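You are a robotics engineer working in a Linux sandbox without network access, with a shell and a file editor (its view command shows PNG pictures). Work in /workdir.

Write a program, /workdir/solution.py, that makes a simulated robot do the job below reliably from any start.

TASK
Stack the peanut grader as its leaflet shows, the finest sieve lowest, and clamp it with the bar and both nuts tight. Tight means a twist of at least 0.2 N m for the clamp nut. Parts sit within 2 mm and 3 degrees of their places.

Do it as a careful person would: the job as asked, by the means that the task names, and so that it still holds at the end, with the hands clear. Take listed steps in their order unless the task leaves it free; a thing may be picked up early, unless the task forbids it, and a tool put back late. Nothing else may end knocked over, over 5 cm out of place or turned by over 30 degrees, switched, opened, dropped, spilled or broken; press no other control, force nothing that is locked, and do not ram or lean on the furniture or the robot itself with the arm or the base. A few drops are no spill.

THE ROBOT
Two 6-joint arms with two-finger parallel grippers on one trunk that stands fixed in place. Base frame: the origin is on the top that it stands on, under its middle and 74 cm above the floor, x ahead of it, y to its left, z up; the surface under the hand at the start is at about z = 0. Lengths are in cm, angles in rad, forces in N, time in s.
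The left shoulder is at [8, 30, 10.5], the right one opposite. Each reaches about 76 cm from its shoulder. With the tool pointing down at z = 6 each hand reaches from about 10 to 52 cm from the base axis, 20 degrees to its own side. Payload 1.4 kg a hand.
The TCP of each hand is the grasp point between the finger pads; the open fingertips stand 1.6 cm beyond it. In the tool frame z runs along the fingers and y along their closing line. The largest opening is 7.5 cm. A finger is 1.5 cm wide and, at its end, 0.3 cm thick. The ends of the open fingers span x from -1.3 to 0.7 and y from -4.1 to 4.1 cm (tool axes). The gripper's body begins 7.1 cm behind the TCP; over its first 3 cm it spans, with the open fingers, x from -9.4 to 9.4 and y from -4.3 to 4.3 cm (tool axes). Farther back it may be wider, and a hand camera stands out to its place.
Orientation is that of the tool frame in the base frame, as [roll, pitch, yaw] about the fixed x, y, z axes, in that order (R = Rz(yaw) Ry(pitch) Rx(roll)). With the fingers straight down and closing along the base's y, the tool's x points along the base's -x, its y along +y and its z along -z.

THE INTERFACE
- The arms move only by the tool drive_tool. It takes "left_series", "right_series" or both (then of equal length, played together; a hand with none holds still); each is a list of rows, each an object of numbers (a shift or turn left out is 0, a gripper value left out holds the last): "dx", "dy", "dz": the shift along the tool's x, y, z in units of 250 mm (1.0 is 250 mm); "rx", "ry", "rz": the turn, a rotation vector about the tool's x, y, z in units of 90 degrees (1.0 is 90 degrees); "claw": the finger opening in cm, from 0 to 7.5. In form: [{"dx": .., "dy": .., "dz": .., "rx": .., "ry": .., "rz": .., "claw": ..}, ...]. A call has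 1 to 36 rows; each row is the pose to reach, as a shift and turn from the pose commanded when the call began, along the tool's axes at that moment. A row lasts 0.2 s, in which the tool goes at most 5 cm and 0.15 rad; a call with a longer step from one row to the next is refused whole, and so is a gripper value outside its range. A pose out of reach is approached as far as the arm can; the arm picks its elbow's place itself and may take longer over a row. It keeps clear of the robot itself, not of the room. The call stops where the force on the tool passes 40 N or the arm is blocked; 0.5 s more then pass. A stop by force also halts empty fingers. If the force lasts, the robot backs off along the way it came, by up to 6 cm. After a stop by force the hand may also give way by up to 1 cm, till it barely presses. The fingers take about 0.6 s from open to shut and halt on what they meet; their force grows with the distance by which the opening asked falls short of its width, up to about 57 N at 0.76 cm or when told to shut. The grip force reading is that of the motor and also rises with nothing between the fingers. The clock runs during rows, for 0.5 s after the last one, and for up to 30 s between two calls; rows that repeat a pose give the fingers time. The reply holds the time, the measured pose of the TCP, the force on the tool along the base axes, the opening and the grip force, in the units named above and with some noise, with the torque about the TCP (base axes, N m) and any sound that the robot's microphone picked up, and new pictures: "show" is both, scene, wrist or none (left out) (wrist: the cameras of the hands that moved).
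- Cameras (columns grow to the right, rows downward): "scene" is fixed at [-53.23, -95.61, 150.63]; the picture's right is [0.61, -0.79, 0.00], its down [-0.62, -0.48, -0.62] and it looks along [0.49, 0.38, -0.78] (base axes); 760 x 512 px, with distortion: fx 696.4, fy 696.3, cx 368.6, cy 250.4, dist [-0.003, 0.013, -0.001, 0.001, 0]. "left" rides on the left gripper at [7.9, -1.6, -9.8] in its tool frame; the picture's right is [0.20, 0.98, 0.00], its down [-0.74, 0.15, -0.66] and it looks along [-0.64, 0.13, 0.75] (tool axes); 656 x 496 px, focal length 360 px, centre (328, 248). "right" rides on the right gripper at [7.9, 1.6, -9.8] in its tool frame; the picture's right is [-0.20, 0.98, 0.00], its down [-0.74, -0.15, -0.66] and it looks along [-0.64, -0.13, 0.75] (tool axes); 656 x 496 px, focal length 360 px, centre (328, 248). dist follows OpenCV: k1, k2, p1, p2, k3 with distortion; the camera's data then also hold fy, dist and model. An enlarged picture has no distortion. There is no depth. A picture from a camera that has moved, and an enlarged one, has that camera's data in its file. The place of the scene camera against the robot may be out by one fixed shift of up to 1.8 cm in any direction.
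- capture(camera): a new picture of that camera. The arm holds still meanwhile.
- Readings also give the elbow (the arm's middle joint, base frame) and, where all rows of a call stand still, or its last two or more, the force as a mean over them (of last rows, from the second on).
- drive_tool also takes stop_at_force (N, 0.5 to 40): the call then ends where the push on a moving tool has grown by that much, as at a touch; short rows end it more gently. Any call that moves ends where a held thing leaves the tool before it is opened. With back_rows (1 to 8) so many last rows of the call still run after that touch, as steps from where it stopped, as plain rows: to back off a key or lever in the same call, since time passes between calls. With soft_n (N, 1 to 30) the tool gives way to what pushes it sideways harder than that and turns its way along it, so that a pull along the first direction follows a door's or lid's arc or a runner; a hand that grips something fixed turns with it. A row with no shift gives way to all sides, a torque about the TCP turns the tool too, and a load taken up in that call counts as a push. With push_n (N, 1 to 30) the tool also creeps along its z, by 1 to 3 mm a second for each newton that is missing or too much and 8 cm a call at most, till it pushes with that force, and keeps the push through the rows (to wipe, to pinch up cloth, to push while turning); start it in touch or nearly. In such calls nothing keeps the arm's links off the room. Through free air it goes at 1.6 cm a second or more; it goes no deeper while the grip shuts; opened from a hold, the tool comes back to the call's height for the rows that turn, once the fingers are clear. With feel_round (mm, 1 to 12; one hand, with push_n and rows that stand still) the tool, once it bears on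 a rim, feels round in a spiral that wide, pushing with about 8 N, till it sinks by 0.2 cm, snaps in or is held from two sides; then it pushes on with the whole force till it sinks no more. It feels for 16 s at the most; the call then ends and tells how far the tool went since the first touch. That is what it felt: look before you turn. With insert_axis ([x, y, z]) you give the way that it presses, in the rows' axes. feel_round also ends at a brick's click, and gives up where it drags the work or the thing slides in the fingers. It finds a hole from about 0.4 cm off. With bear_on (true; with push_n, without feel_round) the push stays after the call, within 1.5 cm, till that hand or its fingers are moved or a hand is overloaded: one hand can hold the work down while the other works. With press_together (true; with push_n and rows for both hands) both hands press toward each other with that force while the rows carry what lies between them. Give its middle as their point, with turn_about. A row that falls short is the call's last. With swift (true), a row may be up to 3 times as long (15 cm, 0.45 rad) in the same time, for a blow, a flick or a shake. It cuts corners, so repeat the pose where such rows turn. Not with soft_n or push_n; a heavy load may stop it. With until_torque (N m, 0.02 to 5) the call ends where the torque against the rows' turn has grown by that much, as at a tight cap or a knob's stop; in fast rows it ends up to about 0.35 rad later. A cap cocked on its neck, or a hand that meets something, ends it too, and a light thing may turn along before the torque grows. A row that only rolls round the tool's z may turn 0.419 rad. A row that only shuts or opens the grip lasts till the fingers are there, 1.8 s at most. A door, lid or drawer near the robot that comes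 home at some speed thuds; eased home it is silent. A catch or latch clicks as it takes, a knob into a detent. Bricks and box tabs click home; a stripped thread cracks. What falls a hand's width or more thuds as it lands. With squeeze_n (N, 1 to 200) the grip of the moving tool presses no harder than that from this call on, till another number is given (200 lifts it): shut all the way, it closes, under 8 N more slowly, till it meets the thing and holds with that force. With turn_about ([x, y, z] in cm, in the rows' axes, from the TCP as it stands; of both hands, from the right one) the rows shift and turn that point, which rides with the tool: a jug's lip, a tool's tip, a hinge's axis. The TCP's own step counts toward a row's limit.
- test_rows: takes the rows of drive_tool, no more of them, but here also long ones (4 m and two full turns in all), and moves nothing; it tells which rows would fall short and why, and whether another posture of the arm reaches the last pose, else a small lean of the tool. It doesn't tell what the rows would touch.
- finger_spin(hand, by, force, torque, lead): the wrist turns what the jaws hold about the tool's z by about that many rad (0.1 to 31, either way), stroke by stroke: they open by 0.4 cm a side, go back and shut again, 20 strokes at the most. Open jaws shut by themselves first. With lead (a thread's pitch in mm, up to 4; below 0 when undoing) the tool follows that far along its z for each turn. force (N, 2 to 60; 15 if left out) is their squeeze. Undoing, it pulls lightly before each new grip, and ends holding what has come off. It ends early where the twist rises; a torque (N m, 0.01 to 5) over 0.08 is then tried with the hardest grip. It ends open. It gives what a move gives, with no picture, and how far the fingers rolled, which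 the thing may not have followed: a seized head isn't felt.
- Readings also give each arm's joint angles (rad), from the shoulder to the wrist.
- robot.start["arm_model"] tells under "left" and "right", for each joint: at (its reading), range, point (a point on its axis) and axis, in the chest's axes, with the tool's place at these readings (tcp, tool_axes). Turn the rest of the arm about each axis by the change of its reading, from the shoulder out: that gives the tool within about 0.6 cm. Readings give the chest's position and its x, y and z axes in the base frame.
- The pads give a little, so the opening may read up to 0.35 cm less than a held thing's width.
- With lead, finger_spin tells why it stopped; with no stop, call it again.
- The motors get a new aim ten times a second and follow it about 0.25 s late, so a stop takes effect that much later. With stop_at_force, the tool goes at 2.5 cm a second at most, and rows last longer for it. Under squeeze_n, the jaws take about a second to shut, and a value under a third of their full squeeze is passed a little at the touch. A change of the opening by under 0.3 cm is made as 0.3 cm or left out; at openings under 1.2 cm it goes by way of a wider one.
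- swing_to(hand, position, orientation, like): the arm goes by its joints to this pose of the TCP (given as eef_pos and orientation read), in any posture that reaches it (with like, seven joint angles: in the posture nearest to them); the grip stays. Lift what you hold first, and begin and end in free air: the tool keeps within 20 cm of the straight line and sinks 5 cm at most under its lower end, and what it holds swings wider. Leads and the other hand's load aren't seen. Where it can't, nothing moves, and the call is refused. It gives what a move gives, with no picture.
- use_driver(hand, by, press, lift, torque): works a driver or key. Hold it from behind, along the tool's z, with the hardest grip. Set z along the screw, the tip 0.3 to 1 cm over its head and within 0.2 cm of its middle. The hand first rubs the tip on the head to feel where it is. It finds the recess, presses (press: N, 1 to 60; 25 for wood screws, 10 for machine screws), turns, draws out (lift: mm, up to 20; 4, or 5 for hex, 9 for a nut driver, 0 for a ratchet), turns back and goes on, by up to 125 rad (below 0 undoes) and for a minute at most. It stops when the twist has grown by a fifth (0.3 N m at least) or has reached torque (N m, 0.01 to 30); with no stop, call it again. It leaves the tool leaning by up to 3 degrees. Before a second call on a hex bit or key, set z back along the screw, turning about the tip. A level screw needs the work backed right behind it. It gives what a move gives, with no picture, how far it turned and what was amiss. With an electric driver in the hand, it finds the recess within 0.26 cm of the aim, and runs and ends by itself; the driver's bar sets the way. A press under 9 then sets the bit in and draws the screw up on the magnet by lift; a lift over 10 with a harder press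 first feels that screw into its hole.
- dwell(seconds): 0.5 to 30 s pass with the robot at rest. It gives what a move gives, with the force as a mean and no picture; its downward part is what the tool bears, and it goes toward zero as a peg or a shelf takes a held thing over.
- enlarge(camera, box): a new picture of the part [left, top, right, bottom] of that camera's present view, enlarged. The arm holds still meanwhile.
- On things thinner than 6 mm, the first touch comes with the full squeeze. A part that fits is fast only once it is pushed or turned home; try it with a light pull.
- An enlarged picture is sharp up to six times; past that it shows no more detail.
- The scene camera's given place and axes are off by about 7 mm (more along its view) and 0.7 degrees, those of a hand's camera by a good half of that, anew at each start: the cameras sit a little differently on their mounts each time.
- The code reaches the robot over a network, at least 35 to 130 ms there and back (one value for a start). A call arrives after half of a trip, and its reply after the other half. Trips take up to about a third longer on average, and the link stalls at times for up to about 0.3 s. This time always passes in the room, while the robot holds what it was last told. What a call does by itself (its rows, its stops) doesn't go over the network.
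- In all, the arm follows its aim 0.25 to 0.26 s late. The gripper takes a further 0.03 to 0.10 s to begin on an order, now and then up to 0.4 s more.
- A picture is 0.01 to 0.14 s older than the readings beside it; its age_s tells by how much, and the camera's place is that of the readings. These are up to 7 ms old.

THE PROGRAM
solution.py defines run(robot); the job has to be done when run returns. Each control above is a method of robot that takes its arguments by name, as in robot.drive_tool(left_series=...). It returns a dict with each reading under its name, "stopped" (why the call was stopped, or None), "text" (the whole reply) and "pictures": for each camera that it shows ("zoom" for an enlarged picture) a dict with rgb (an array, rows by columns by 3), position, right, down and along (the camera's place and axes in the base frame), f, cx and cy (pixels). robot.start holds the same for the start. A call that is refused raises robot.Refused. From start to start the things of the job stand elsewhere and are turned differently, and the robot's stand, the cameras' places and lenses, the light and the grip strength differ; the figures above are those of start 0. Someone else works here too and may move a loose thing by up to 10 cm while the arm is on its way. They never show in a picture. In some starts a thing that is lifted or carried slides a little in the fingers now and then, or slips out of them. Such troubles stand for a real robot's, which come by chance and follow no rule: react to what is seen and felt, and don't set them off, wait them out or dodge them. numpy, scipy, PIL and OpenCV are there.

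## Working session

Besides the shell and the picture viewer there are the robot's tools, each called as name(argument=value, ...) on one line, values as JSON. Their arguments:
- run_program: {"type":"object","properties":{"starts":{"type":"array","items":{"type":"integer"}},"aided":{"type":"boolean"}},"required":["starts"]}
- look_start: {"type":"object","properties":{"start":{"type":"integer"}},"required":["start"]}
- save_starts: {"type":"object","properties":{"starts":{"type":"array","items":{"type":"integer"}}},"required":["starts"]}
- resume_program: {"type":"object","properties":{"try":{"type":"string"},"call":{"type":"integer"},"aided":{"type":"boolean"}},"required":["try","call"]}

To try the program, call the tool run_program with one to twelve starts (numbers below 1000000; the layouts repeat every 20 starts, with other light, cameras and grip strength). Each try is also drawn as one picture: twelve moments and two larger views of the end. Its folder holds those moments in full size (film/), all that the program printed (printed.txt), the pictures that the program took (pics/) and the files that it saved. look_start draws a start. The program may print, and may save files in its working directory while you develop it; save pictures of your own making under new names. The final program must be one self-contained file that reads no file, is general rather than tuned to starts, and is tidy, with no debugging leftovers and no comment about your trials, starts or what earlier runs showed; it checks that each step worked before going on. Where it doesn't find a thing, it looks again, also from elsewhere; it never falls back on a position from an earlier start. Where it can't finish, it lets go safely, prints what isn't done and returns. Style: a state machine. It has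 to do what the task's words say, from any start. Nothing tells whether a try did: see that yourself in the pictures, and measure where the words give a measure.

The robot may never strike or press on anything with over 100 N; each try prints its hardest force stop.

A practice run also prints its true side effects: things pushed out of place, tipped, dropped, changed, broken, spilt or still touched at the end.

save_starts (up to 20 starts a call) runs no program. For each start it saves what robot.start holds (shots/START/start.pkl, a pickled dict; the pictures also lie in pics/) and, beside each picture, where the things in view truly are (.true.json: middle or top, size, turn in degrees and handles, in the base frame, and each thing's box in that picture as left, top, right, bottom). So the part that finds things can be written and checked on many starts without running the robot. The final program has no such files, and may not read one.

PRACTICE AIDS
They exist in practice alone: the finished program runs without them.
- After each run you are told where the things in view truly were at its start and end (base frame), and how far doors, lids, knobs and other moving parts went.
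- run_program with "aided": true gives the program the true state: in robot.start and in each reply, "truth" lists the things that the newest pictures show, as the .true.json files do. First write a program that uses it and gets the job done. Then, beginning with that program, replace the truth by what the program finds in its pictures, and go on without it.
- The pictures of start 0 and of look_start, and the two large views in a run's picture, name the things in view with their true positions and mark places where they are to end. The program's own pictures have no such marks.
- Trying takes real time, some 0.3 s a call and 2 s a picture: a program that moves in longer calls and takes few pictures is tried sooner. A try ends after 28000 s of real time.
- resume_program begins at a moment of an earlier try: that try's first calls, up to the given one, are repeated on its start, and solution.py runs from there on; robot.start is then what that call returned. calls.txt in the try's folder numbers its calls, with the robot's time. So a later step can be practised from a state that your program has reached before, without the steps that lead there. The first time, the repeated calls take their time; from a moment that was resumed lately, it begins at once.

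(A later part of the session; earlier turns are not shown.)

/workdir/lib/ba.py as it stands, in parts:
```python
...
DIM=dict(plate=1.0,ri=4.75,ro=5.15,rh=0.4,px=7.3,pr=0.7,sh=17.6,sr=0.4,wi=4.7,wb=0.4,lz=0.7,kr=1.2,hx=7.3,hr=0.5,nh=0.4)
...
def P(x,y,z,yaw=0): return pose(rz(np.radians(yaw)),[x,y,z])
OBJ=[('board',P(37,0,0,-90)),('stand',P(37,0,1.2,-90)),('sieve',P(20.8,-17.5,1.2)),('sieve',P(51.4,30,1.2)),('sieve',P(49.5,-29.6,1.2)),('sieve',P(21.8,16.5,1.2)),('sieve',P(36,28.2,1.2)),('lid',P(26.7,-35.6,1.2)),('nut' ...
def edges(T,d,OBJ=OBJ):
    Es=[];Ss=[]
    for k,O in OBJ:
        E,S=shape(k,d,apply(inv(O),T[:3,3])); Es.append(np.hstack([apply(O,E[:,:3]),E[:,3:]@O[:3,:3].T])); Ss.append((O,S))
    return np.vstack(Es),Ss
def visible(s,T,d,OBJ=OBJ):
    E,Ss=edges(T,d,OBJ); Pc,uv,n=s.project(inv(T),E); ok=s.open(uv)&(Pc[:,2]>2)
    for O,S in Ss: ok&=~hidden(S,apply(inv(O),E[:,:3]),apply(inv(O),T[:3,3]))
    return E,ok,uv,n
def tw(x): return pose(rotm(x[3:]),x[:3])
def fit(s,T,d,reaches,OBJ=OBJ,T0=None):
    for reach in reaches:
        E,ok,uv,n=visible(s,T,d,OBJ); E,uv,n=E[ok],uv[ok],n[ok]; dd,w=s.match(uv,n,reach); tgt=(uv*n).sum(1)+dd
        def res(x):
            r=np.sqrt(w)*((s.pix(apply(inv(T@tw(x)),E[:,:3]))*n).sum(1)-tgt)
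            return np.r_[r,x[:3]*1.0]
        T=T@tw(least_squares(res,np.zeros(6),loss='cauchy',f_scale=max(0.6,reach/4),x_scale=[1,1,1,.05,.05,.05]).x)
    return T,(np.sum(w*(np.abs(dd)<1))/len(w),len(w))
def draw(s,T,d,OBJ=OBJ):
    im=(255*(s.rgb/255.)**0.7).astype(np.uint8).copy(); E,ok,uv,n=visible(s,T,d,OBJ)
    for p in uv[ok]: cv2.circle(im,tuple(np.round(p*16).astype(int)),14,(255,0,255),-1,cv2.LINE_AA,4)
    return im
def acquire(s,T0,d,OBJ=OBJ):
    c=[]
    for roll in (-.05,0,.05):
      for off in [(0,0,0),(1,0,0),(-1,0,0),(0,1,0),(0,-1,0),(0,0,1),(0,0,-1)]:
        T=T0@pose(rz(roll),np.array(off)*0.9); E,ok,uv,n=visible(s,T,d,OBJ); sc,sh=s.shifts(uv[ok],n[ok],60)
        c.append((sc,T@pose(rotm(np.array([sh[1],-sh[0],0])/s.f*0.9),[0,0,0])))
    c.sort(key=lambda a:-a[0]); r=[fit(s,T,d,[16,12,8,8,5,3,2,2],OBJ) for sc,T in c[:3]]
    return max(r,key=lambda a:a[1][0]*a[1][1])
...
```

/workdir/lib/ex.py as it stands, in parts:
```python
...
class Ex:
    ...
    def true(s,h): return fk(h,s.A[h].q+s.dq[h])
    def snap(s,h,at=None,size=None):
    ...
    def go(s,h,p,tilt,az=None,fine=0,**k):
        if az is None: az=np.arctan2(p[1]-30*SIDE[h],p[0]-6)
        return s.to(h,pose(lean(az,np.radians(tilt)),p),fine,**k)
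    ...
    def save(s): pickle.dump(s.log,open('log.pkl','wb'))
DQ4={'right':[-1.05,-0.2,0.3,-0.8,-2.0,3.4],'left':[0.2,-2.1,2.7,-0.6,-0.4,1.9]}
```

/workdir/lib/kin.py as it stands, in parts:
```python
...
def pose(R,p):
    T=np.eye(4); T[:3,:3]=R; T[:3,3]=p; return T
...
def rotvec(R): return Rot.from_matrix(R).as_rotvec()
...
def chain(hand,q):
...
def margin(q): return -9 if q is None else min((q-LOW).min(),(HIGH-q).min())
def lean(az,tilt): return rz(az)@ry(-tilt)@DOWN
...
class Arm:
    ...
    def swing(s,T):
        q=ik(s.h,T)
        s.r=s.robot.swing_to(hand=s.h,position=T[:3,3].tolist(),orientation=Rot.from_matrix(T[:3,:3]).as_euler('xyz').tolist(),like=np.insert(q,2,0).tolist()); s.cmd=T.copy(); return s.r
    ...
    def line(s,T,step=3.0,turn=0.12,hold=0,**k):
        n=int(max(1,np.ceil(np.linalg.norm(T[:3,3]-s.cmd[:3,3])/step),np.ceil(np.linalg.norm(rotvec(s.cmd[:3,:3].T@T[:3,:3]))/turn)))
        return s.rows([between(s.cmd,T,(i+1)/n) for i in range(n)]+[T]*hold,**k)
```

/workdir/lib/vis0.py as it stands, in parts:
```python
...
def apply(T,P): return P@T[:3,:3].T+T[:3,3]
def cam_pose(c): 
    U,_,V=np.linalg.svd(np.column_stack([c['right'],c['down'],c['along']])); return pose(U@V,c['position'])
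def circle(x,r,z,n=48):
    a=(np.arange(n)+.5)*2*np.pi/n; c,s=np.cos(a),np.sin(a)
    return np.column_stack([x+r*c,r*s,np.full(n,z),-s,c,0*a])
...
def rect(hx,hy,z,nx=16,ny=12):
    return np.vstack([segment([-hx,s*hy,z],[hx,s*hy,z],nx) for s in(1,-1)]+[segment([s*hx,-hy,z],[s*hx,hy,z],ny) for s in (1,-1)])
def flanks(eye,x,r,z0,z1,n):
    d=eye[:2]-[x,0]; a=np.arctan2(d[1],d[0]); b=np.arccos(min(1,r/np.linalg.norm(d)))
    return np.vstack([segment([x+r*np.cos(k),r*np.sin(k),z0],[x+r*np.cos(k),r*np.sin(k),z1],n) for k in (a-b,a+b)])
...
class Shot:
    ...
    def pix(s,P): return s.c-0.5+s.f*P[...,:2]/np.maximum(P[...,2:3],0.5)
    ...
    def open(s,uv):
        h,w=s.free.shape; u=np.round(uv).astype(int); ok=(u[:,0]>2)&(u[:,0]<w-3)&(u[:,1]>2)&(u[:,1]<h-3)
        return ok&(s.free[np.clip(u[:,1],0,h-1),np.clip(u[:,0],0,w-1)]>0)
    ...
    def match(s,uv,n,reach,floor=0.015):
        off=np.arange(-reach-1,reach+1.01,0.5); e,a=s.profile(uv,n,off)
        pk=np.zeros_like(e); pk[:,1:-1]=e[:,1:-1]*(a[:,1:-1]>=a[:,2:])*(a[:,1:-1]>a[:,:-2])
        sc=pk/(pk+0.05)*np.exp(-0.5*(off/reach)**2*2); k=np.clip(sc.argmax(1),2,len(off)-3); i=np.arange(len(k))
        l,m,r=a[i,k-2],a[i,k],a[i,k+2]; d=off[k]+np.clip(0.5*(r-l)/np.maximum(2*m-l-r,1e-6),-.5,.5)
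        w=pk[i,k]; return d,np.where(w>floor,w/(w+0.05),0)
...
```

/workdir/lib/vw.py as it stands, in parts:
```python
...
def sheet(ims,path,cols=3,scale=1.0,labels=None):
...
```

View /workdir/view/a.png

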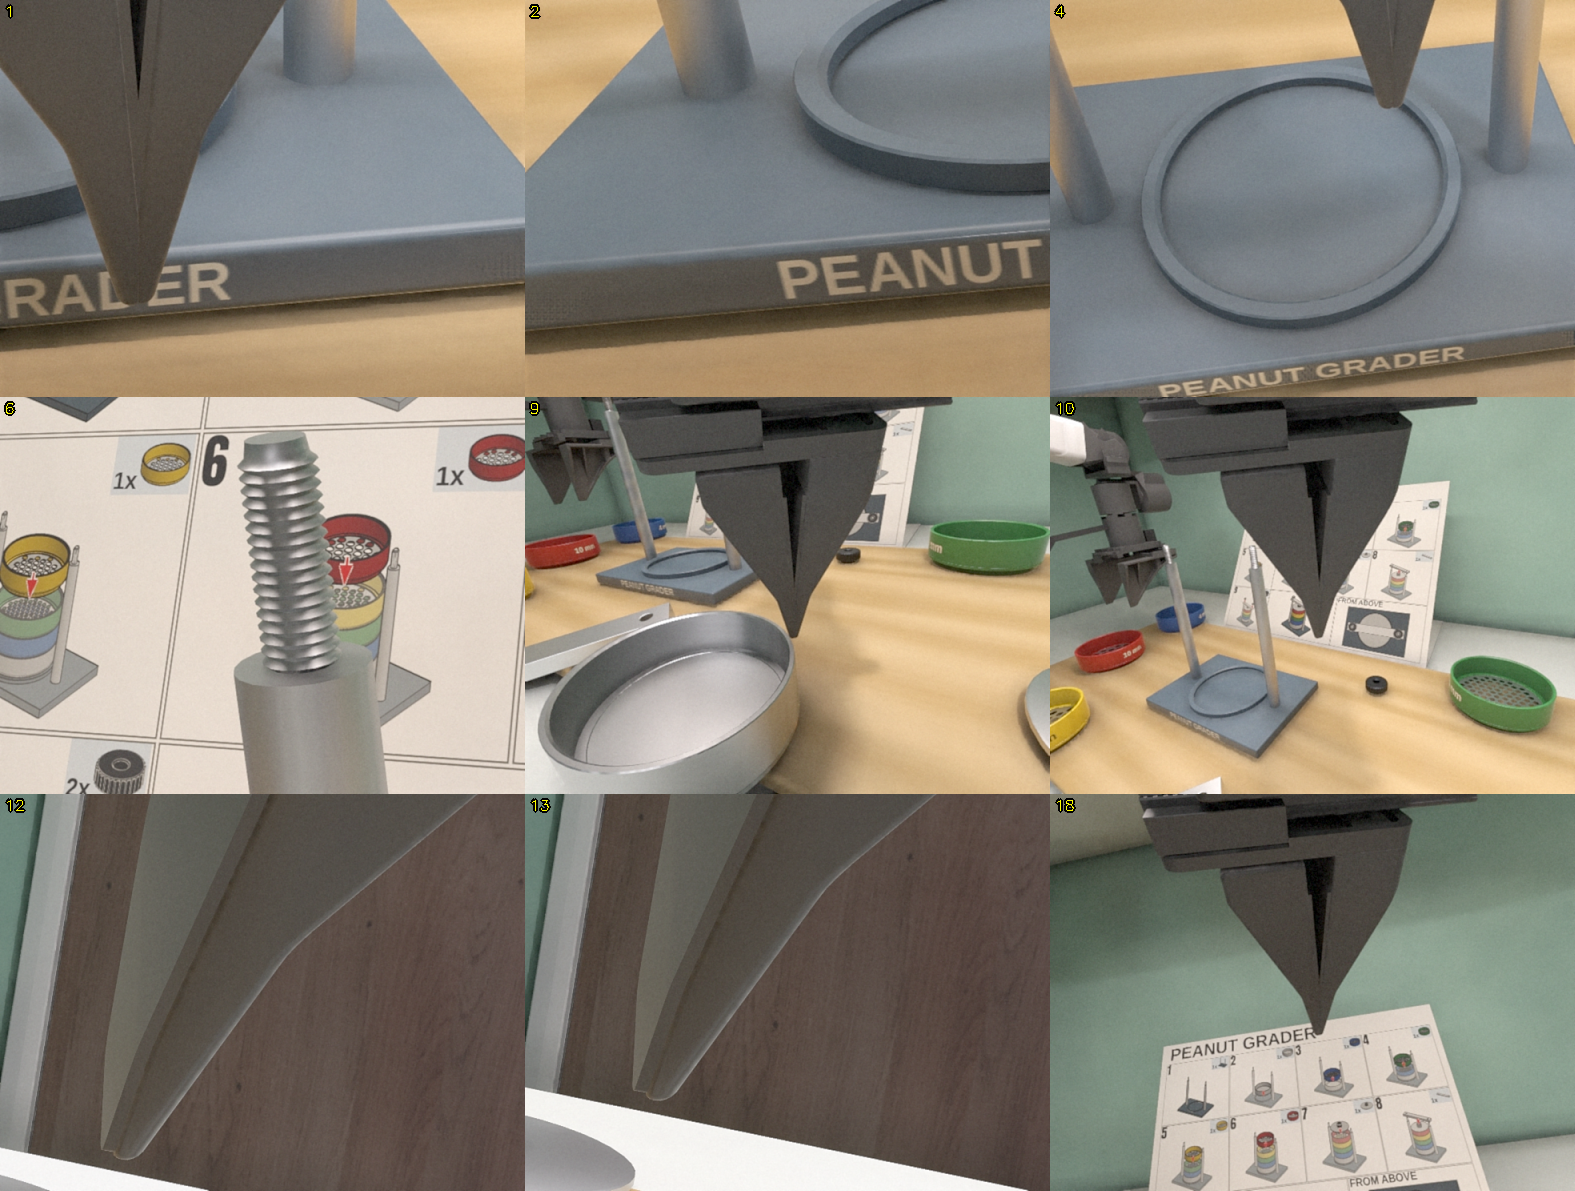

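```bash
cd /workdir; cat >> lib/ex.py <<'EOF'
STD=('t:','left_','right_','chest','head pan','right joints allow','left joints allow')
class Tap:
    def __init__(s,robot): s.r=robot; s.n=0; s.start=robot.start; s.Refused=robot.Refused
    def __getattr__(s,k):
        f=getattr(s.r,k)
        def g(**a):
            s.n+=1; r=f(**a); x=[l for l in r['text'].split('\n') if not l.startswith(STD)]
            if k not in('capture','enlarge') and (x or r['stopped']): print(f'   [{s.n} {k}]',r['stopped'],' | '.join(x)[:400])
            return r
        return g
EOF
cat > solution.py <<'EOF'
import sys; sys.path.insert(0,'/workdir/lib')
from ex import *
def run(robot):
    robot=Tap(robot)
    e=Ex(robot,DQ4); R='right';L='left'; a=e.A[R]
    e.go(R,[34,-25,14],10); e.go(R,[24,-18,12],25)
    az=np.arctan2(12.5,14.8); v=np.array([-np.sin(az),np.cos(az),0]); c=np.array([20.8,-17.5,0])-4.85*v
    e.go(R,c+[0,0,8],25,az,claw=2.5); print(a.T[:3,3]-a.cmd[:3,3]); e.go(R,c+[0,0,4.5],25,az); print(a.T[:3,3]-a.cmd[:3,3])
    e.go(R,c+[0,0,8],25,az); print(a.T[:3,3]-a.cmd[:3,3]); a.swing(a.cmd); print(a.T[:3,3]-a.cmd[:3,3])
    c=np.array([20.8,-17.5,0])+4.85*v
    e.go(R,c+[0,0,8],15,az,claw=2.5,fine=4); e.go(R,c+[0,0,4.5],15,az,fine=4); e.snap(R)
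    a.line(a.cmd,claw=0,hold=3); print(a.r['right_opening'],a.r['right_grasp_force']); e.snap(R)
    e.go(R,c+[0,0,12],15,az); r=e.snap(R); print(a.r['right_opening'],a.r['right_grasp_force'],[t for t in r['truth'] if 'pan' in t['name']],e.true(R)[:3,3])
    e.go(L,[30,22,14],10); e.go(L,[22,5,13],45,az=-1.4,claw=7.5);e.go(R,[24,-10,15],15,az=0.9); e.snap(L); e.snap(L,[26,-10,13.5],12); e.snap(L,[23,-13,13],6)
    e.go(R,c+[0,0,8],15,az); e.go(R,c+[0,0,4.6],15,az,fine=2); a.line(a.cmd,claw=2.5,hold=3); e.go(R,c+[0,0,12],15,az)
    e.go(R,[30,-9,18],35,az=0.2,claw=0)
    for x in (33,34,35,36,37,38):
        e.go(R,[x,-7.1+(x-35)*0.1,17],35,az=0.2); r=e.snap(R); print(x,e.true(R)[:3,3],a.r['right_wrist_force'],[(t['centre'],t['yaw'],t['tilt']) for t in r['truth'] if 'stand' in t['name']])
    e.go(R,[30,-9,18],35,az=0.2)
    e.save()
EOF
```

```text
(no output)
```

run_program(starts=[4], aided=true)

```text
start 4: the program ran to its end; ended at 49 s after 47 calls; force stops 0; side effects: none; picture: runs/007_start4/film.png
truly, at the start (base frame, cm): grader stand middle [37.0, 0.0, 11.4], turned -90.0 degrees; catch pan middle [20.8, -17.5, 2.9], turned 94.0 degrees; blue sieve middle [51.4, 30.0, 2.9], turned -151.0 degrees; green sieve middle [49.5, -29.6, 2.9], turned -153.0 degrees; yellow sieve middle [21.8, 16.5, 2.9], turned 165.0 degrees; red sieve middle [36.0, 28.2, 2.9], turned -167.0 degrees; grader lid middle [26.7, -35.6, 2.6], turned 82.0 degrees; clamp bar middle [19.8, -4.2, 1.8], turned -43.0 degrees; clamp nut middle [21.9, 30.2, 1.9], turned 135.0 degrees; clamp nut middle [46.2, -16.4, 1.9], turned 38.0 degrees; peanut grader board middle [37.0, 0.0, 0.6], turned -90.0 degrees; peanut grader leaflet middle [64.2, 0.0, 13.3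], turned -90.0 degrees
truly, at the end (base frame, cm): grader stand middle [37.0, 0.0, 11.4], turned -90.0 degrees; catch pan middle [20.9, -17.8, 2.9], turned 93.0 degrees; blue sieve middle [51.4, 30.0, 2.9], turned -151.0 degrees; green sieve middle [49.5, -29.6, 2.9], turned -153.0 degrees; yellow sieve middle [21.8, 16.5, 2.9], turned 165.0 degrees; red sieve middle [36.0, 28.2, 2.9], turned -167.0 degrees; grader lid middle [26.7, -35.6, 2.6], turned 82.0 degrees; clamp bar middle [19.8, -4.2, 1.8], turned -43.0 degrees; clamp nut middle [21.9, 30.2, 1.9], turned 135.0 degrees; clamp nut middle [46.2, -16.4, 1.9], turned 38.0 degrees; peanut grader board middle [37.0, 0.0, 0.6], turned -90.0 degrees; peanut grader leaflet middle [64.2, 0.0, 13.3], turned -90.0 degrees
[-0.28 -0.17  0.14]
   [4 drive_tool] None right hand out of reach, approached as far as the arm can: row 2 (row 2: the arm would meet the robot's body; short by 1.9 cm and 0.0 rad)
[-0.26 -0.15  2.08]
[ 0.2  -0.11  1.23]
[-0.36 -0.34  0.17]
fine 3 [ 0.03 -0.05  0.17] [ 2.5   7.4   1.81 -3.67 -0.27  0.42]
fine 3 [-0.04 -0.07 -0.16] [ 0.5  -9.06  0.1  -1.5  -0.27 -1.58]
0.34 56.9
0.34 57.1 [{'name': 'catch pan', 'centre': [20.9, -17.5, 10.1], 'size': [10.0, 10.0, 3.4], 'yaw': 93.0, 'tilt': 2, 'foot_top_z': [8.2, 12.0]}] [ 17.7  -13.59  11.41]
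fine 1 [-0.12 -0.1   0.06] [-6.5   5.73 -1.21 -5.98 -5.27  0.42]
33 [32.14 -7.81 16.48] [-4.7, -2.5, -3.2] [([37.0, 0.0, 11.4], -90.0, 0)]
34 [33.17 -7.89 16.52] [-5.1, -4.1, -4.1] [([37.0, 0.0, 11.4], -90.0, 0)]
35 [34.28 -7.81 16.54] [-5.0, -2.7, -4.6] [([37.0, 0.0, 11.4], -90.0, 0)]
36 [35.14 -7.7  16.57] [-7.6, -4.6, -4.7] [([37.0, 0.0, 11.4], -90.0, 0)]
37 [35.03 -7.77 16.62] [-12.1, -5.5, -3.2] [([37.0, 0.0, 11.4], -90.0, 0)]
38 [35.77 -7.77 16.87] [-12.1, -5.7, -2.4] [([37.3, 0.0, 11.5], -90.0, 2)]
```

```bash
cd /workdir/lib; python3 -c "
import pickle; from vw import *
L=pickle.load(open('../runs/007_start4/log.pkl','rb'))
g=lambda i:(255*(L[i]['pic']['rgb'][::-1,::-1]/255.)**0.7).astype(np.uint8)
k=[1,2,3,4,5,10]
sheet([g(i) for i in k],'../view/a.png',3,0.8,k)"
```

```text
(no output)
```

View /workdir/view/a.png

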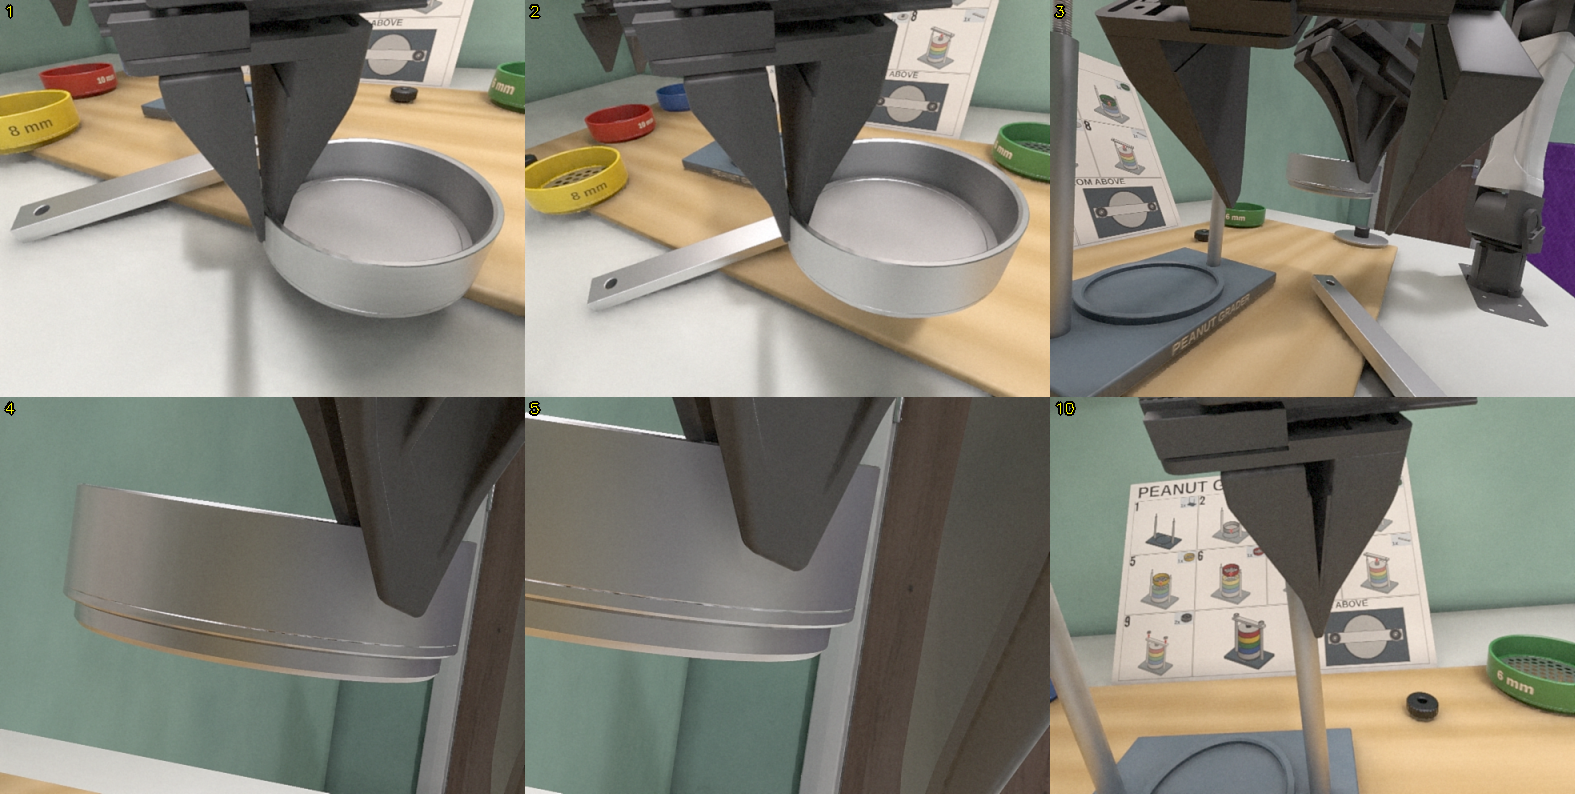

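```bash
cd /workdir/lib; cat > ba3.py <<'EOF'
import ba
from ba import *
from ex import DQ4
L=pickle.load(open('../runs/006_start4/log.pkl','rb'))
d=dict(DIM); d.update(px=7.0,pr=0.7,plate=1.2,ri=4.7,ro=5.1,rh=0.5,sh=17.8,sr=0.42,wb=0.6,lz=1.0,kr=1.35)
O=[OBJ[0],OBJ[1]]
M=inv(L[0]['T'])@cam_pose(L[0]['pic'])
G=[[0,1,2],[3,4],[5,6]]; ims=[]
S={i:Shot(L[i]['pic'],mount=M,op=L[i]['open'],pad=10 if L[i]['box'] is None else 25) for g in G for i in g}
Ts=[fit(S[g[0]],acquire(S[g[0]],fk('right',L[g[0]]['q']+np.radians(DQ4['right']))@M,d,O)[0],d,[2,2],O)[0] for g in G]
keys=['plate','ri','ro','rh','px','pr','sh','sr']
def shape2(kind,d,eye,old=ba.shape):
    if kind!='stand': return old(kind,d,eye)
    E=[rect(9.5,6.25,d['plate']-.03,40,30),circle(0,d['ri'],d['plate']+d['rh'],96),circle(0,d['ro'],d['plate']+d['rh'],96),circle(0,d['ri'],d['plate'],96),circle(0,d['ro'],d['plate'],96)]
    S=[(9.5,6.25,0,d['plate']-.03),(0,d['ri'],d['ro'],d['plate']-.1,d['plate']+d['rh'])]
    for x in(d['px'],-d['px']):
        E+=[flanks(eye,x,d['pr'],d['plate'],d['sh'],40),flanks(eye,x,d['sr'],d['sh'],20.0,8),circle(x,d['pr'],d['sh'],24),circle(x,d['pr'],d['plate'],24),circle(x,0.3,20.3,16)]
        S+=[(x,0,d['pr'],0,d['sh']),(x,0,d['sr'],0,20.0)]
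    return np.vstack(E),S
ba.shape=shape2
for reach in [3,3,3,2,2,2,1.5,1.5,1.5]:
    C=[]
    for g,T in zip(G,Ts):
        for i in g:
            s=S[i]; E,ok,uv,n=visible(s,T,d,O); z=s.f/360; dd,w=s.match(uv[ok],n[ok],reach*z,0.008); C.append((G.index(g),s,ok,n[ok],(uv[ok]*n[ok]).sum(1)+dd,w,z))
    def res(x):
        e=dict(d); e.update({k:d[k]+v for k,v in zip(keys,x)}); T=[t@tw(x[8+6*j:14+6*j]) for j,t in enumerate(Ts)]
        return np.concatenate([np.sqrt(w)*((s.pix(apply(inv(T[j]),edges(T[j],e,O)[0][ok,:3]))*n).sum(1)-t)/z**.5 for j,s,ok,n,t,w,z in C]+[x*2])
    x=least_squares(res,np.zeros(26),loss='cauchy',f_scale=0.8).x
    d.update({k:d[k]+v for k,v in zip(keys,x)}); Ts=[t@tw(x[8+6*j:14+6*j]) for j,t in enumerate(Ts)]
    print({k:round(float(d[k]),2) for k in keys})
sheet([draw(S[i],Ts[j],d,O)[::-1,::-1] for j,i in [(0,0),(0,2),(1,3),(1,4),(2,5),(2,6)]],'../view/a.png',3,0.8)
EOF
python3 ba3.py
```

```text
{'plate': 1.36, 'ri': 4.74, 'ro': 5.2, 'rh': 0.48, 'px': 7.02, 'pr': 0.69, 'sh': 17.91, 'sr': 0.36}
{'plate': 1.39, 'ri': 4.77, 'ro': 5.26, 'rh': 0.48, 'px': 7.05, 'pr': 0.69, 'sh': 17.94, 'sr': 0.38}
{'plate': 1.39, 'ri': 4.77, 'ro': 5.27, 'rh': 0.48, 'px': 7.05, 'pr': 0.69, 'sh': 17.94, 'sr': 0.39}
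{'plate': 1.4, 'ri': 4.77, 'ro': 5.27, 'rh': 0.49, 'px': 7.05, 'pr': 0.69, 'sh': 17.94, 'sr': 0.39}
{'plate': 1.4, 'ri': 4.77, 'ro': 5.28, 'rh': 0.49, 'px': 7.05, 'pr': 0.69, 'sh': 17.94, 'sr': 0.39}
{'plate': 1.4, 'ri': 4.77, 'ro': 5.28, 'rh': 0.49, 'px': 7.05, 'pr': 0.69, 'sh': 17.94, 'sr': 0.39}
{'plate': 1.41, 'ri': 4.77, 'ro': 5.28, 'rh': 0.49, 'px': 7.05, 'pr': 0.69, 'sh': 17.94, 'sr': 0.38}
{'plate': 1.41, 'ri': 4.76, 'ro': 5.28, 'rh': 0.49, 'px': 7.05, 'pr': 0.69, 'sh': 17.94, 'sr': 0.39}
{'plate': 1.41, 'ri': 4.76, 'ro': 5.28, 'rh': 0.49, 'px': 7.05, 'pr': 0.69, 'sh': 17.94, 'sr': 0.38}
```

View /workdir/view/a.png

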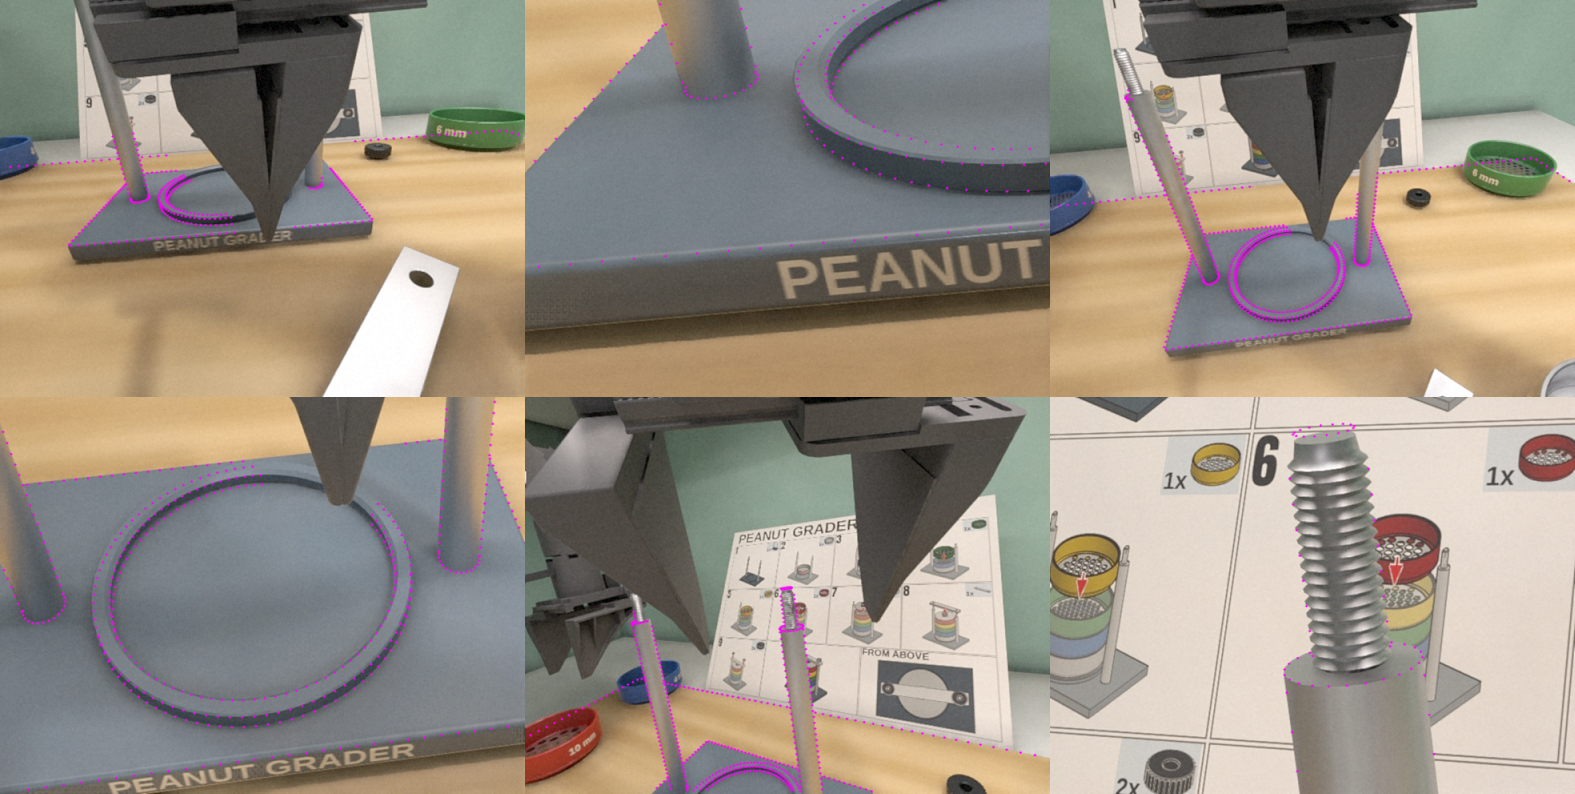

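```bash
cd /workdir; cat > solution.py <<'EOF'
import sys; sys.path.insert(0,'/workdir/lib')
from ex import *
def run(robot):
    robot=Tap(robot)
    e=Ex(robot,{'left':[0]*6,'right':[0]*6}); rng=np.random.default_rng(1)
    st=[t for t in robot.start['truth'] if 'stand' in t['name']][0]; c=np.array(st['centre'])*[1,1,0]
    for h in ('right','left'):
        a=e.A[h]; b=np.array([6,30*SIDE[h],0]); az0=np.arctan2(*(c-b)[1::-1])
        e.go(h,[34,26*SIDE[h],16],20); n=0
        while n<16:
            az=az0+rng.uniform(-.9,.9); d=rng.uniform(13,17); p=c-d*np.array([np.cos(az),np.sin(az),0])+[0,0,rng.uniform(11,23)]
            T=pose(lean(az+rng.uniform(-.3,.3),rng.uniform(0,.6))@rx(rng.uniform(-.2,.2)),p)
            if margin(ik(h,T))<0.1: continue
            M=inv(T@e.M[h]); P=apply(M,c+[0,0,2.6]); uv=360*P[:2]/P[2]
            if abs(uv[0])>110 or not -170<uv[1]<-50: continue
            try: a.swing(T)
            except robot.Refused as x: print(x); continue
            a.line(T); e.snap(h); n+=1
            if n%4==0:
                for s in (1,-1):
                    q=ik(h,T); a.line(fk(h,q+s*0.07*np.array([1,-1,1,-1,1,1]))); a.line(T,hold=1); e.snap(h)
        a.swing(pose(lean(0,.35),[34,26*SIDE[h],16]))
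    e.save()
EOF
```

```text
(no output)
```

run_program(starts=[4,19], aided=true)

```text
start 4: the program ran to its end; ended at 111 s after 148 calls; force stops 1, the hardest at 52 N; side effects: none; picture: runs/008_start4/film.png
truly, at the start (base frame, cm): grader stand middle [37.0, 0.0, 11.4], turned -90.0 degrees; catch pan middle [20.8, -17.5, 2.9], turned 94.0 degrees; blue sieve middle [51.4, 30.0, 2.9], turned -151.0 degrees; green sieve middle [49.5, -29.6, 2.9], turned -153.0 degrees; yellow sieve middle [21.8, 16.5, 2.9], turned 165.0 degrees; red sieve middle [36.0, 28.2, 2.9], turned -167.0 degrees; grader lid middle [26.7, -35.6, 2.6], turned 82.0 degrees; clamp bar middle [19.8, -4.2, 1.8], turned -43.0 degrees; clamp nut middle [21.9, 30.2, 1.9], turned 135.0 degrees; clamp nut middle [46.2, -16.4, 1.9], turned 38.0 degrees; peanut grader board middle [37.0, 0.0, 0.6], turned -90.0 degrees; peanut grader leaflet middle [64.2, 0.0, 13.3], turned -90.0 degrees
truly, at the end (base frame, cm): grader stand middle [37.0, -0.1, 11.4], turned -90.0 degrees; catch pan middle [20.8, -17.5, 2.9], turned 94.0 degrees; blue sieve middle [51.4, 30.0, 2.9], turned -151.0 degrees; green sieve middle [49.5, -29.6, 2.9], turned -153.0 degrees; yellow sieve middle [21.8, 16.5, 2.9], turned 165.0 degrees; red sieve middle [36.0, 28.2, 2.9], turned -167.0 degrees; grader lid middle [26.7, -35.6, 2.6], turned 82.0 degrees; clamp bar middle [19.8, -4.2, 1.8], turned -43.0 degrees; clamp nut middle [21.9, 30.2, 1.9], turned 134.0 degrees; clamp nut middle [46.2, -16.4, 1.9], turned 38.0 degrees; peanut grader board middle [37.0, 0.0, 0.6], turned -90.0 degrees; peanut grader leaflet middle [64.2, 0.0, 13.3], turned -90.0 degrees
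rive_tool] None stops so far: 1, the hardest at 52 N
   [89 drive_tool] None stops so far: 1, the hardest at 52 N
   [91 drive_tool] None stops so far: 1, the hardest at 52 N
   [92 drive_tool] None stops so far: 1, the hardest at 52 N
   [94 swing_to] None stops so far: 1, the hardest at 52 N
   [95 drive_tool] None stops so far: 1, the hardest at 52 N
   [97 swing_to] None stops so far: 1, the hardest at 52 N
   [98 drive_tool] None stops so far: 1, the hardest at 52 N
   [100 swing_to] None stops so far: 1, the hardest at 52 N
   [101 drive_tool] None stops so far: 1, the hardest at 52 N
   [103 swing_to] None stops so far: 1, the hardest at 52 N
   [104 drive_tool] None stops so far: 1, the hardest at 52 N
   [106 drive_tool] None stops so far: 1, the hardest at 52 N
   [107 drive_tool] None stops so far: 1, the hardest at 52 N
   [109 drive_tool] None stops so far: 1, the hardest at 52 N
   [110 drive_tool] None stops so far: 1, the hardest at 52 N
   [112 swing_to] None stops so far: 1, the hardest at 52 N
   [113 drive_tool] None stops so far: 1, the hardest at 52 N
   [115 swing_to] None stops so far: 1, the hardest at 52 N
   [116 drive_tool] None stops so far: 1, the hardest at 52 N
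   [118 swing_to] None stops so far: 1, the hardest at 52 N
   [119 drive_tool] None stops so far: 1, the hardest at 52 N
   [121 swing_to] None stops so far: 1, the hardest at 52 N
   [122 drive_tool] None stops so far: 1, the hardest at 52 N
   [124 drive_tool] None stops so far: 1, the hardest at 52 N
   [125 drive_tool] None stops so far: 1, the hardest at 52 N
   [127 drive_tool] None stops so far: 1, the hardest at 52 N
   [128 drive_tool] None stops so far: 1, the hardest at 52 N
   [130 swing_to] None stops so far: 1, the hardest at 52 N
   [131 drive_tool] None stops so far: 1, the hardest at 52 N
   [133 swing_to] None stops so far: 1, the hardest at 52 N
   [134 drive_tool] None stops so far: 1, the hardest at 52 N
   [136 swing_to] None stops so far: 1, the hardest at 52 N
   [137 drive_tool] None stops so far: 1, the hardest at 52 N
   [139 swing_to] None stops so far: 1, the hardest at 52 N
   [140 drive_tool] None stops so far: 1, the hardest at 52 N
   [142 drive_tool] None stops so far: 1, the hardest at 52 N
   [143 drive_tool] None stops so far: 1, the hardest at 52 N
   [145 drive_tool] None stops so far: 1, the hardest at 52 N
   [146 drive_tool] None stops so far: 1, the hardest at 52 N
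   [148 swing_to] None stops so far: 1, the hardest at 52 N

start 19: the program ran to its end; ended at 102 s after 148 calls; force stops 0; side effects: none; picture: runs/008_start19/film.png
truly, at the start (base frame, cm): grader stand middle [36.8, -0.4, 11.4], turned -90.0 degrees; catch pan middle [21.8, -20.7, 2.9], turned -26.0 degrees; blue sieve middle [45.3, 33.6, 2.9], turned 139.0 degrees; green sieve middle [49.8, -31.0, 2.9], turned 33.0 degrees; yellow sieve middle [28.3, 16.6, 2.9], turned -90.0 degrees; red sieve middle [24.0, 31.9, 2.9], turned 12.0 degrees; grader lid middle [26.6, -36.5, 2.6], turned -77.0 degrees; clamp bar middle [21.1, 1.0, 1.8], turned 115.0 degrees; clamp nut middle [42.3, 20.0, 1.9], turned 81.0 degrees; clamp nut middle [50.2, -2.9, 1.9], turned 101.0 degrees; peanut grader board middle [36.8, -0.4, 0.6], turned -90.0 degrees; peanut grader leaflet middle [64.4, 0.1, 13.3], turned -90.0 degrees
truly, at the end (base frame, cm): grader stand middle [36.8, -0.4, 11.4], turned -90.0 degrees; catch pan middle [21.8, -20.7, 2.9], turned -26.0 degrees; blue sieve middle [45.3, 33.6, 2.9], turned 139.0 degrees; green sieve middle [49.8, -31.0, 2.9], turned 33.0 degrees; yellow sieve middle [28.3, 16.6, 2.9], turned -90.0 degrees; red sieve middle [24.0, 31.9, 2.9], turned 12.0 degrees; grader lid middle [26.6, -36.5, 2.6], turned -77.0 degrees; clamp bar middle [21.1, 1.0, 1.8], turned 115.0 degrees; clamp nut middle [50.2, -2.9, 1.9], turned 101.0 degrees; peanut grader board middle [36.8, -0.4, 0.6], turned -90.0 degrees; peanut grader leaflet middle [64.4, 0.1, 13.3], turned -90.0 degrees
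```

```bash
cd /workdir/lib; grep -v "None stops so far" ../runs/008_start4/printed.txt | cut -c1-300; sed -i "s/STD=('t:',/STD=('t:','stops so far',/" ex.py; cat > ba4.py <<'EOF'
import ba
from ba import *
d=dict(DIM); d.update(px=7.0,pr=0.69,plate=1.4,ri=4.74,ro=5.24,rh=0.5,sh=18.0,sr=0.39,wb=0.6,lz=1.0,kr=1.35)
def shape2(kind,d,eye,old=ba.shape):
    if kind!='stand': return old(kind,d,eye)
    E=[rect(9.46,6.21,d['plate']-.04,30,20),circle(0,d['ri'],d['plate']+d['rh'],48),circle(0,d['ro'],d['plate']+d['rh'],48),circle(0,d['ri'],d['plate'],48),circle(0,d['ro'],d['plate'],48)]
    S=[(9.46,6.21,0,d['plate']-.04),(0,d['ri'],d['ro'],d['plate']-.1,d['plate']+d['rh'])]
    for x in(d['px'],-d['px']):
        E+=[flanks(eye,x,d['pr'],d['plate'],d['sh'],24),flanks(eye,x,d['sr'],d['sh'],20.0,3),circle(x,d['pr'],d['sh'],12),circle(x,d['pr'],d['plate'],12),circle(x,0.3,20.3,8)]
        S+=[(x,0,d['pr'],0,d['sh']),(x,0,d['sr'],0,20.0)]
    return np.vstack(E),S
ba.shape=shape2
if __name__=='__main__':
  for run in ('008_start4','008_start19'):
    L=pickle.load(open(f'../runs/{run}/log.pkl','rb')); out=[]
    TT=json.load(open(f'../shots/{run.split("start")[1]}/pics/000_scene.true.json'))['things']
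    O=[(k,P(*t['centre'][:2],t['foot_top_z'][0],t['yaw'])) for t in TT for k,w in [('stand','stand'),('sieve','sieve'),('sieve','pan'),('board','board'),('nut','nut')] if t['name'].endswith(w)]
    for l in L:
        T0=cam_pose(l['pic']); M=inv(l['T'])@T0; s=Shot(l['pic'],mount=M,op=l['open'])
        T,sc=acquire(s,T0,d,O); T,sc=fit(s,T,d,[2,1.5,1.5],O); out.append(dict(hand=l['hand'],q=l['q'],cmd=ik(l['hand'],l['cmd']),M=M,C=T,sc=sc))
    pickle.dump(out,open(f'{run}.pkl','wb'))
EOF
time python3 ba4.py; cat > cal.py <<'EOF'
from ba import *
def grav(h,q):
    T,p,a=chain(h,q); c=[(p[1]+p[2])/2,(p[2]+p[3])/2,(p[3]+p[4])/2,p[4]+9*T[:3,2]]; m=[1.5,1.0,0.5,0.8]
    return np.array([sum(mm*np.cross(cc-p[j],[0,0,-0.0981])@a[j] for k,(mm,cc) in enumerate(zip(m,c)) if k+1>=min(j,4)) for j in range(6)])
for run in ('008_start4','008_start19'):
  out=pickle.load(open(f'{run}.pkl','rb'))
  for h in SIDE:
    D=[o for o in out if o['hand']==h and o['sc'][0]>0.4]; M=np.mean([o['M'] for o in D],0); M[:3,:3]=Rot.from_matrix(M[:3,:3]).as_matrix()
    for model in (0,1,2):
        def err(x):
            R=[]
            for o in D:
                g=grav(h,o['q']); q=o['q']+x[:6]+(model>0)*x[12:18]*g+(model>1)*x[18:24]*np.tanh(g/0.1)
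                T=fk(h,q); E=inv(T)@o['C']@inv(M@tw(x[6:12])); R.append(np.r_[E[:3,3]*10,np.degrees(rotvec(E[:3,:3]))])
            return np.array(R)
        x=least_squares(lambda x:np.r_[(err(x)*[1,1,1,4,4,4]).ravel(),x[:6]/.04,x[6:9]/.3,x[9:12]/.007,x[12:]/.02],np.zeros(24),loss='soft_l1').x
        print(run,h,len(D),model,'rms',err(x).std(0),'dq',np.degrees(x[:6]),'mount',x[6:9],np.degrees(x[9:12]),'flex',np.degrees(x[12:18]),'bl',np.degrees(x[18:]))
    if h=='right' and run=='008_start19':
        for o,r in zip(D,err(x)): print(np.round(o['sc'][0],2),r,grav(h,o['q']),np.degrees(o['cmd']-o['q']))
EOF
python3 cal.py
```

```text
   [76 swing_to] stopped (left hand): the force on the tool passed its limit at 52 N (the readings are from after the stop); the commanded pose is now the measured one stops so far: 1, the hardest at 52 N | stopped (left hand): the force on the tool passed its limit at 52 N (the readings are from af
008_start4 left 24 0 rms [0.78 1.04 1.34 0.15 0.15 0.23] dq [ 0.01 -0.34  0.75 -0.46 -0.26  1.49] mount [-0.15 -0.79 -0.58] [-0.09  0.18  0.2 ] flex [0. 0. 0. 0. 0. 0.] bl [0. 0. 0. 0. 0. 0.]
008_start4 left 24 1 rms [0.71 0.97 1.27 0.16 0.14 0.23] dq [ 0.02 -0.23  3.72 -0.78 -0.25  1.51] mount [-0.16 -0.75 -0.59] [-0.18  0.15  0.18] flex [ 0.   -0.03 -0.59  0.6   0.33  0.  ] bl [0. 0. 0. 0. 0. 0.]
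008_start4 left 24 2 rms [0.7  0.97 1.27 0.15 0.14 0.23] dq [ 0.02 -0.16  3.31 -0.71 -0.25  1.5 ] mount [-0.16 -0.76 -0.57] [-0.23  0.15  0.18] flex [-0.   -0.03 -0.62  0.63 -0.   -0.  ] bl [ 0.   -0.04  0.52 -0.04  0.12  0.  ]
008_start4 right 24 0 rms [0.54 0.66 0.63 0.14 0.11 0.15] dq [-0.33 -0.56  0.86 -0.48 -1.09  3.78] mount [0.02 0.09 0.17] [-0.39  0.47  0.68] flex [0. 0. 0. 0. 0. 0.] bl [0. 0. 0. 0. 0. 0.]
008_start4 right 24 1 rms [0.55 0.64 0.55 0.13 0.1  0.16] dq [-0.34 -0.94  1.08 -0.44 -1.08  3.78] mount [0.02 0.1  0.19] [-0.43  0.49  0.68] flex [-0.    0.08 -0.04 -0.06  0.25  0.  ] bl [0. 0. 0. 0. 0. 0.]
008_start4 right 24 2 rms [0.55 0.61 0.55 0.13 0.1  0.16] dq [-0.34 -0.76  0.91 -0.34 -1.08  3.77] mount [0.02 0.09 0.19] [-0.45  0.49  0.68] flex [-0.    0.08 -0.05 -0.03 -0.07 -0.  ] bl [-0.   -0.18  0.22 -0.09  0.09  0.  ]
008_start19 left 24 0 rms [0.71 0.9  1.12 0.11 0.15 0.14] dq [-0.5   0.46 -0.13  1.55  0.52  1.16] mount [0.04 0.08 0.3 ] [-0.5  -0.17 -0.25] flex [0. 0. 0. 0. 0. 0.] bl [0. 0. 0. 0. 0. 0.]
008_start19 left 24 1 rms [0.72 0.9  0.95 0.11 0.18 0.15] dq [-0.51  0.73 -0.64  1.6   0.52  1.15] mount [0.04 0.06 0.3 ] [-0.49 -0.18 -0.25] flex [ 0.   -0.05  0.09 -0.03 -0.06  0.  ] bl [0. 0. 0. 0. 0. 0.]
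008_start19 left 24 2 rms [0.71 0.89 0.95 0.11 0.17 0.15] dq [-0.51  0.57 -0.61  1.16  0.52  1.15] mount [0.04 0.06 0.29] [-0.46 -0.17 -0.25] flex [ 0.   -0.05  0.12 -0.09  0.17 -0.  ] bl [-0.    0.14 -0.15  0.44 -0.09  0.  ]
008_start19 right 24 0 rms [0.84 0.97 1.54 0.17 0.21 0.2 ] dq [ 1.47 -0.91  1.1  -2.92  0.13 -0.5 ] mount [ 0.21  0.3  -0.78] [-0.11 -0.46 -1.36] flex [0. 0. 0. 0. 0. 0.] bl [0. 0. 0. 0. 0. 0.]
008_start19 right 24 1 rms [0.83 0.93 1.51 0.18 0.21 0.2 ] dq [ 1.47 -1.15  1.44 -2.92  0.13 -0.5 ] mount [ 0.22  0.31 -0.77] [-0.17 -0.46 -1.36] flex [ 0.    0.05 -0.06 -0.    0.32  0.  ] bl [0. 0. 0. 0. 0. 0.]
008_start19 right 24 2 rms [0.83 0.89 1.51 0.19 0.21 0.21] dq [ 1.47 -0.94  1.21 -2.47  0.14 -0.49] mount [ 0.22  0.3  -0.75] [-0.21 -0.46 -1.36] flex [ 0.    0.05 -0.07  0.07 -0.13 -0.  ] bl [ 0.   -0.22  0.28 -0.43  0.14  0.  ]
0.61 [ 0.68 -1.61 -1.99  0.05 -0.03  0.01] [ 0.    4.5   4.9   0.51  0.15 -0.  ] [ 0.12  1.06 -1.41 -0.98 -0.99 -0.72]
0.58 [-1.01  1.22 -1.07 -0.18  0.52  0.06] [ 0.    4.34  4.91  0.52 -0.07  0.  ] [ 0.04 -0.99 -1.35  1.32  0.97  0.83]
0.59 [-0.09  1.61 -2.19 -0.04  0.08  0.06] [ 0.    4.48  4.7   0.49 -0.04 -0.  ] [-0.51  0.9  -1.26  1.42 -1.18 -1.03]
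0.61 [ 0.44 -0.22  0.29  0.09  0.19 -0.13] [ 0.    4.46  4.83  0.62 -0.17  0.  ] [ 0.12  0.78  0.64 -1.36  1.27  0.79]
0.61 [-0.03  1.15  0.21  0.06 -0.05 -0.08] [ 0.    4.53  4.89  0.63 -0.2  -0.  ] [-0.4   0.67 -1.19  1.22 -1.14 -0.99]
0.6 [-0.48  0.11  0.89  0.16  0.2  -0.16] [ 0.    4.7   4.83  0.58 -0.17  0.  ] [ 0.35 -0.99  0.81 -1.47  1.38  1.07]
0.61 [-0.12  0.04 -0.05  0.14  0.06 -0.27] [ 0.    4.2   5.01  0.65 -0.1   0.  ] [-0.59 -1.29  1.1  -1.49 -1.25 -1.02]
0.62 [-0.26 -0.59 -2.27  0.06 -0.15 -0.11] [0.   4.74 4.99 0.61 0.06 0.  ] [-0.09  0.9  -1.42  0.95 -1.29 -0.96]
0.6 [-1.07  0.17 -1.59  0.1  -0.13 -0.39] [ 0.    4.92  4.66  0.33  0.27 -0.  ] [-0.16  0.94 -1.31  1.23 -1.3  -0.85]
0.62 [ 0.16 -0.84  1.37  0.08  0.04  0.18] [ 0.    5.2   4.79  0.39 -0.19 -0.  ] [ 0.05  0.97  0.88 -1.27  0.87  1.01]
0.6 [ 0.8   0.34  0.85 -0.07 -0.2  -0.01] [ 0.    5.22  4.83  0.4  -0.21 -0.  ] [-0.36  1.14 -1.92  1.94 -1.14 -1.  ]
0.61 [-0.23 -0.92  1.9   0.22 -0.    0.27] [ 0.    5.51  4.75  0.32 -0.18 -0.  ] [ 0.5  -1.55  1.17 -1.67  1.5   0.89]
0.62 [-0.4  -0.46 -3.    0.09  0.24  0.04] [ 0.    4.74  4.88  0.45  0.13 -0.  ] [-0.05 -1.5   1.13 -1.49 -1.04 -0.84]
0.58 [ 0.07  0.49 -0.35 -0.38 -0.09  0.24] [0.   4.37 4.66 0.35 0.09 0.  ] [ 0.56 -0.81 -0.96  1.27  1.15  0.91]
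0.6 [-2.32  1.55 -3.1  -0.03  0.6   0.14] [ 0.    5.56  4.6   0.36  0.2  -0.  ] [-0.36  0.79 -1.22  1.36 -1.16 -0.85]
0.61 [ 1.23 -0.04  0.84  0.12 -0.02  0.21] [ 0.    4.65  4.64  0.37 -0.18  0.  ] [ 0.13 -1.2   0.84  0.03  1.03  0.98]
0.6 [ 1.92  1.22 -0.02 -0.08 -0.26  0.11] [ 0.    4.34  4.67  0.4  -0.2  -0.  ] [-0.44  1.32 -1.79  1.52 -1.14 -0.97]
0.61 [ 0.72  0.76  0.45 -0.02 -0.1   0.23] [ 0.    4.6   4.6   0.34 -0.18 -0.  ] [ 0.65 -1.08  0.9  -1.52  1.32  1.38]
0.63 [-0.16 -0.3  -1.22  0.25  0.12 -0.43] [ 0.    2.79  5.21  0.77 -0.08 -0.  ] [-0.65 -1.11  1.07 -1.52 -1.4  -1.05]
0.61 [ 0.94 -1.08  1.41  0.17  0.04  0.34] [ 0.    5.63  4.64  0.28 -0.29 -0.  ] [ 0.32  0.94 -1.14  1.07  0.94  0.83]
0.58 [-0.46 -0.08 -1.29  0.09  0.02 -0.28] [ 0.    5.54  4.6   0.24  0.28 -0.  ] [-0.15 -1.34  0.91 -1.01 -1.17 -0.88]
0.62 [-0.35 -0.53  1.54 -0.47 -0.13 -0.  ] [0.   4.59 4.84 0.54 0.04 0.  ] [ 0.16 -1.15  1.08 -1.55  1.07  0.75]
0.61 [ 0.14  0.33  1.   -0.33 -0.18 -0.24] [ 0.    4.37  4.91  0.6   0.01 -0.  ] [-0.36  0.97 -1.61  1.65 -1.22 -0.97]
0.6 [-0.13 -1.53  1.78 -0.33 -0.2  -0.04] [0.   4.61 4.83 0.53 0.04 0.  ] [ 0.44 -1.32  1.37 -1.95  1.3   0.92]
real	0m58.670s
user	0m58.358s
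sys	0m0.440s
```

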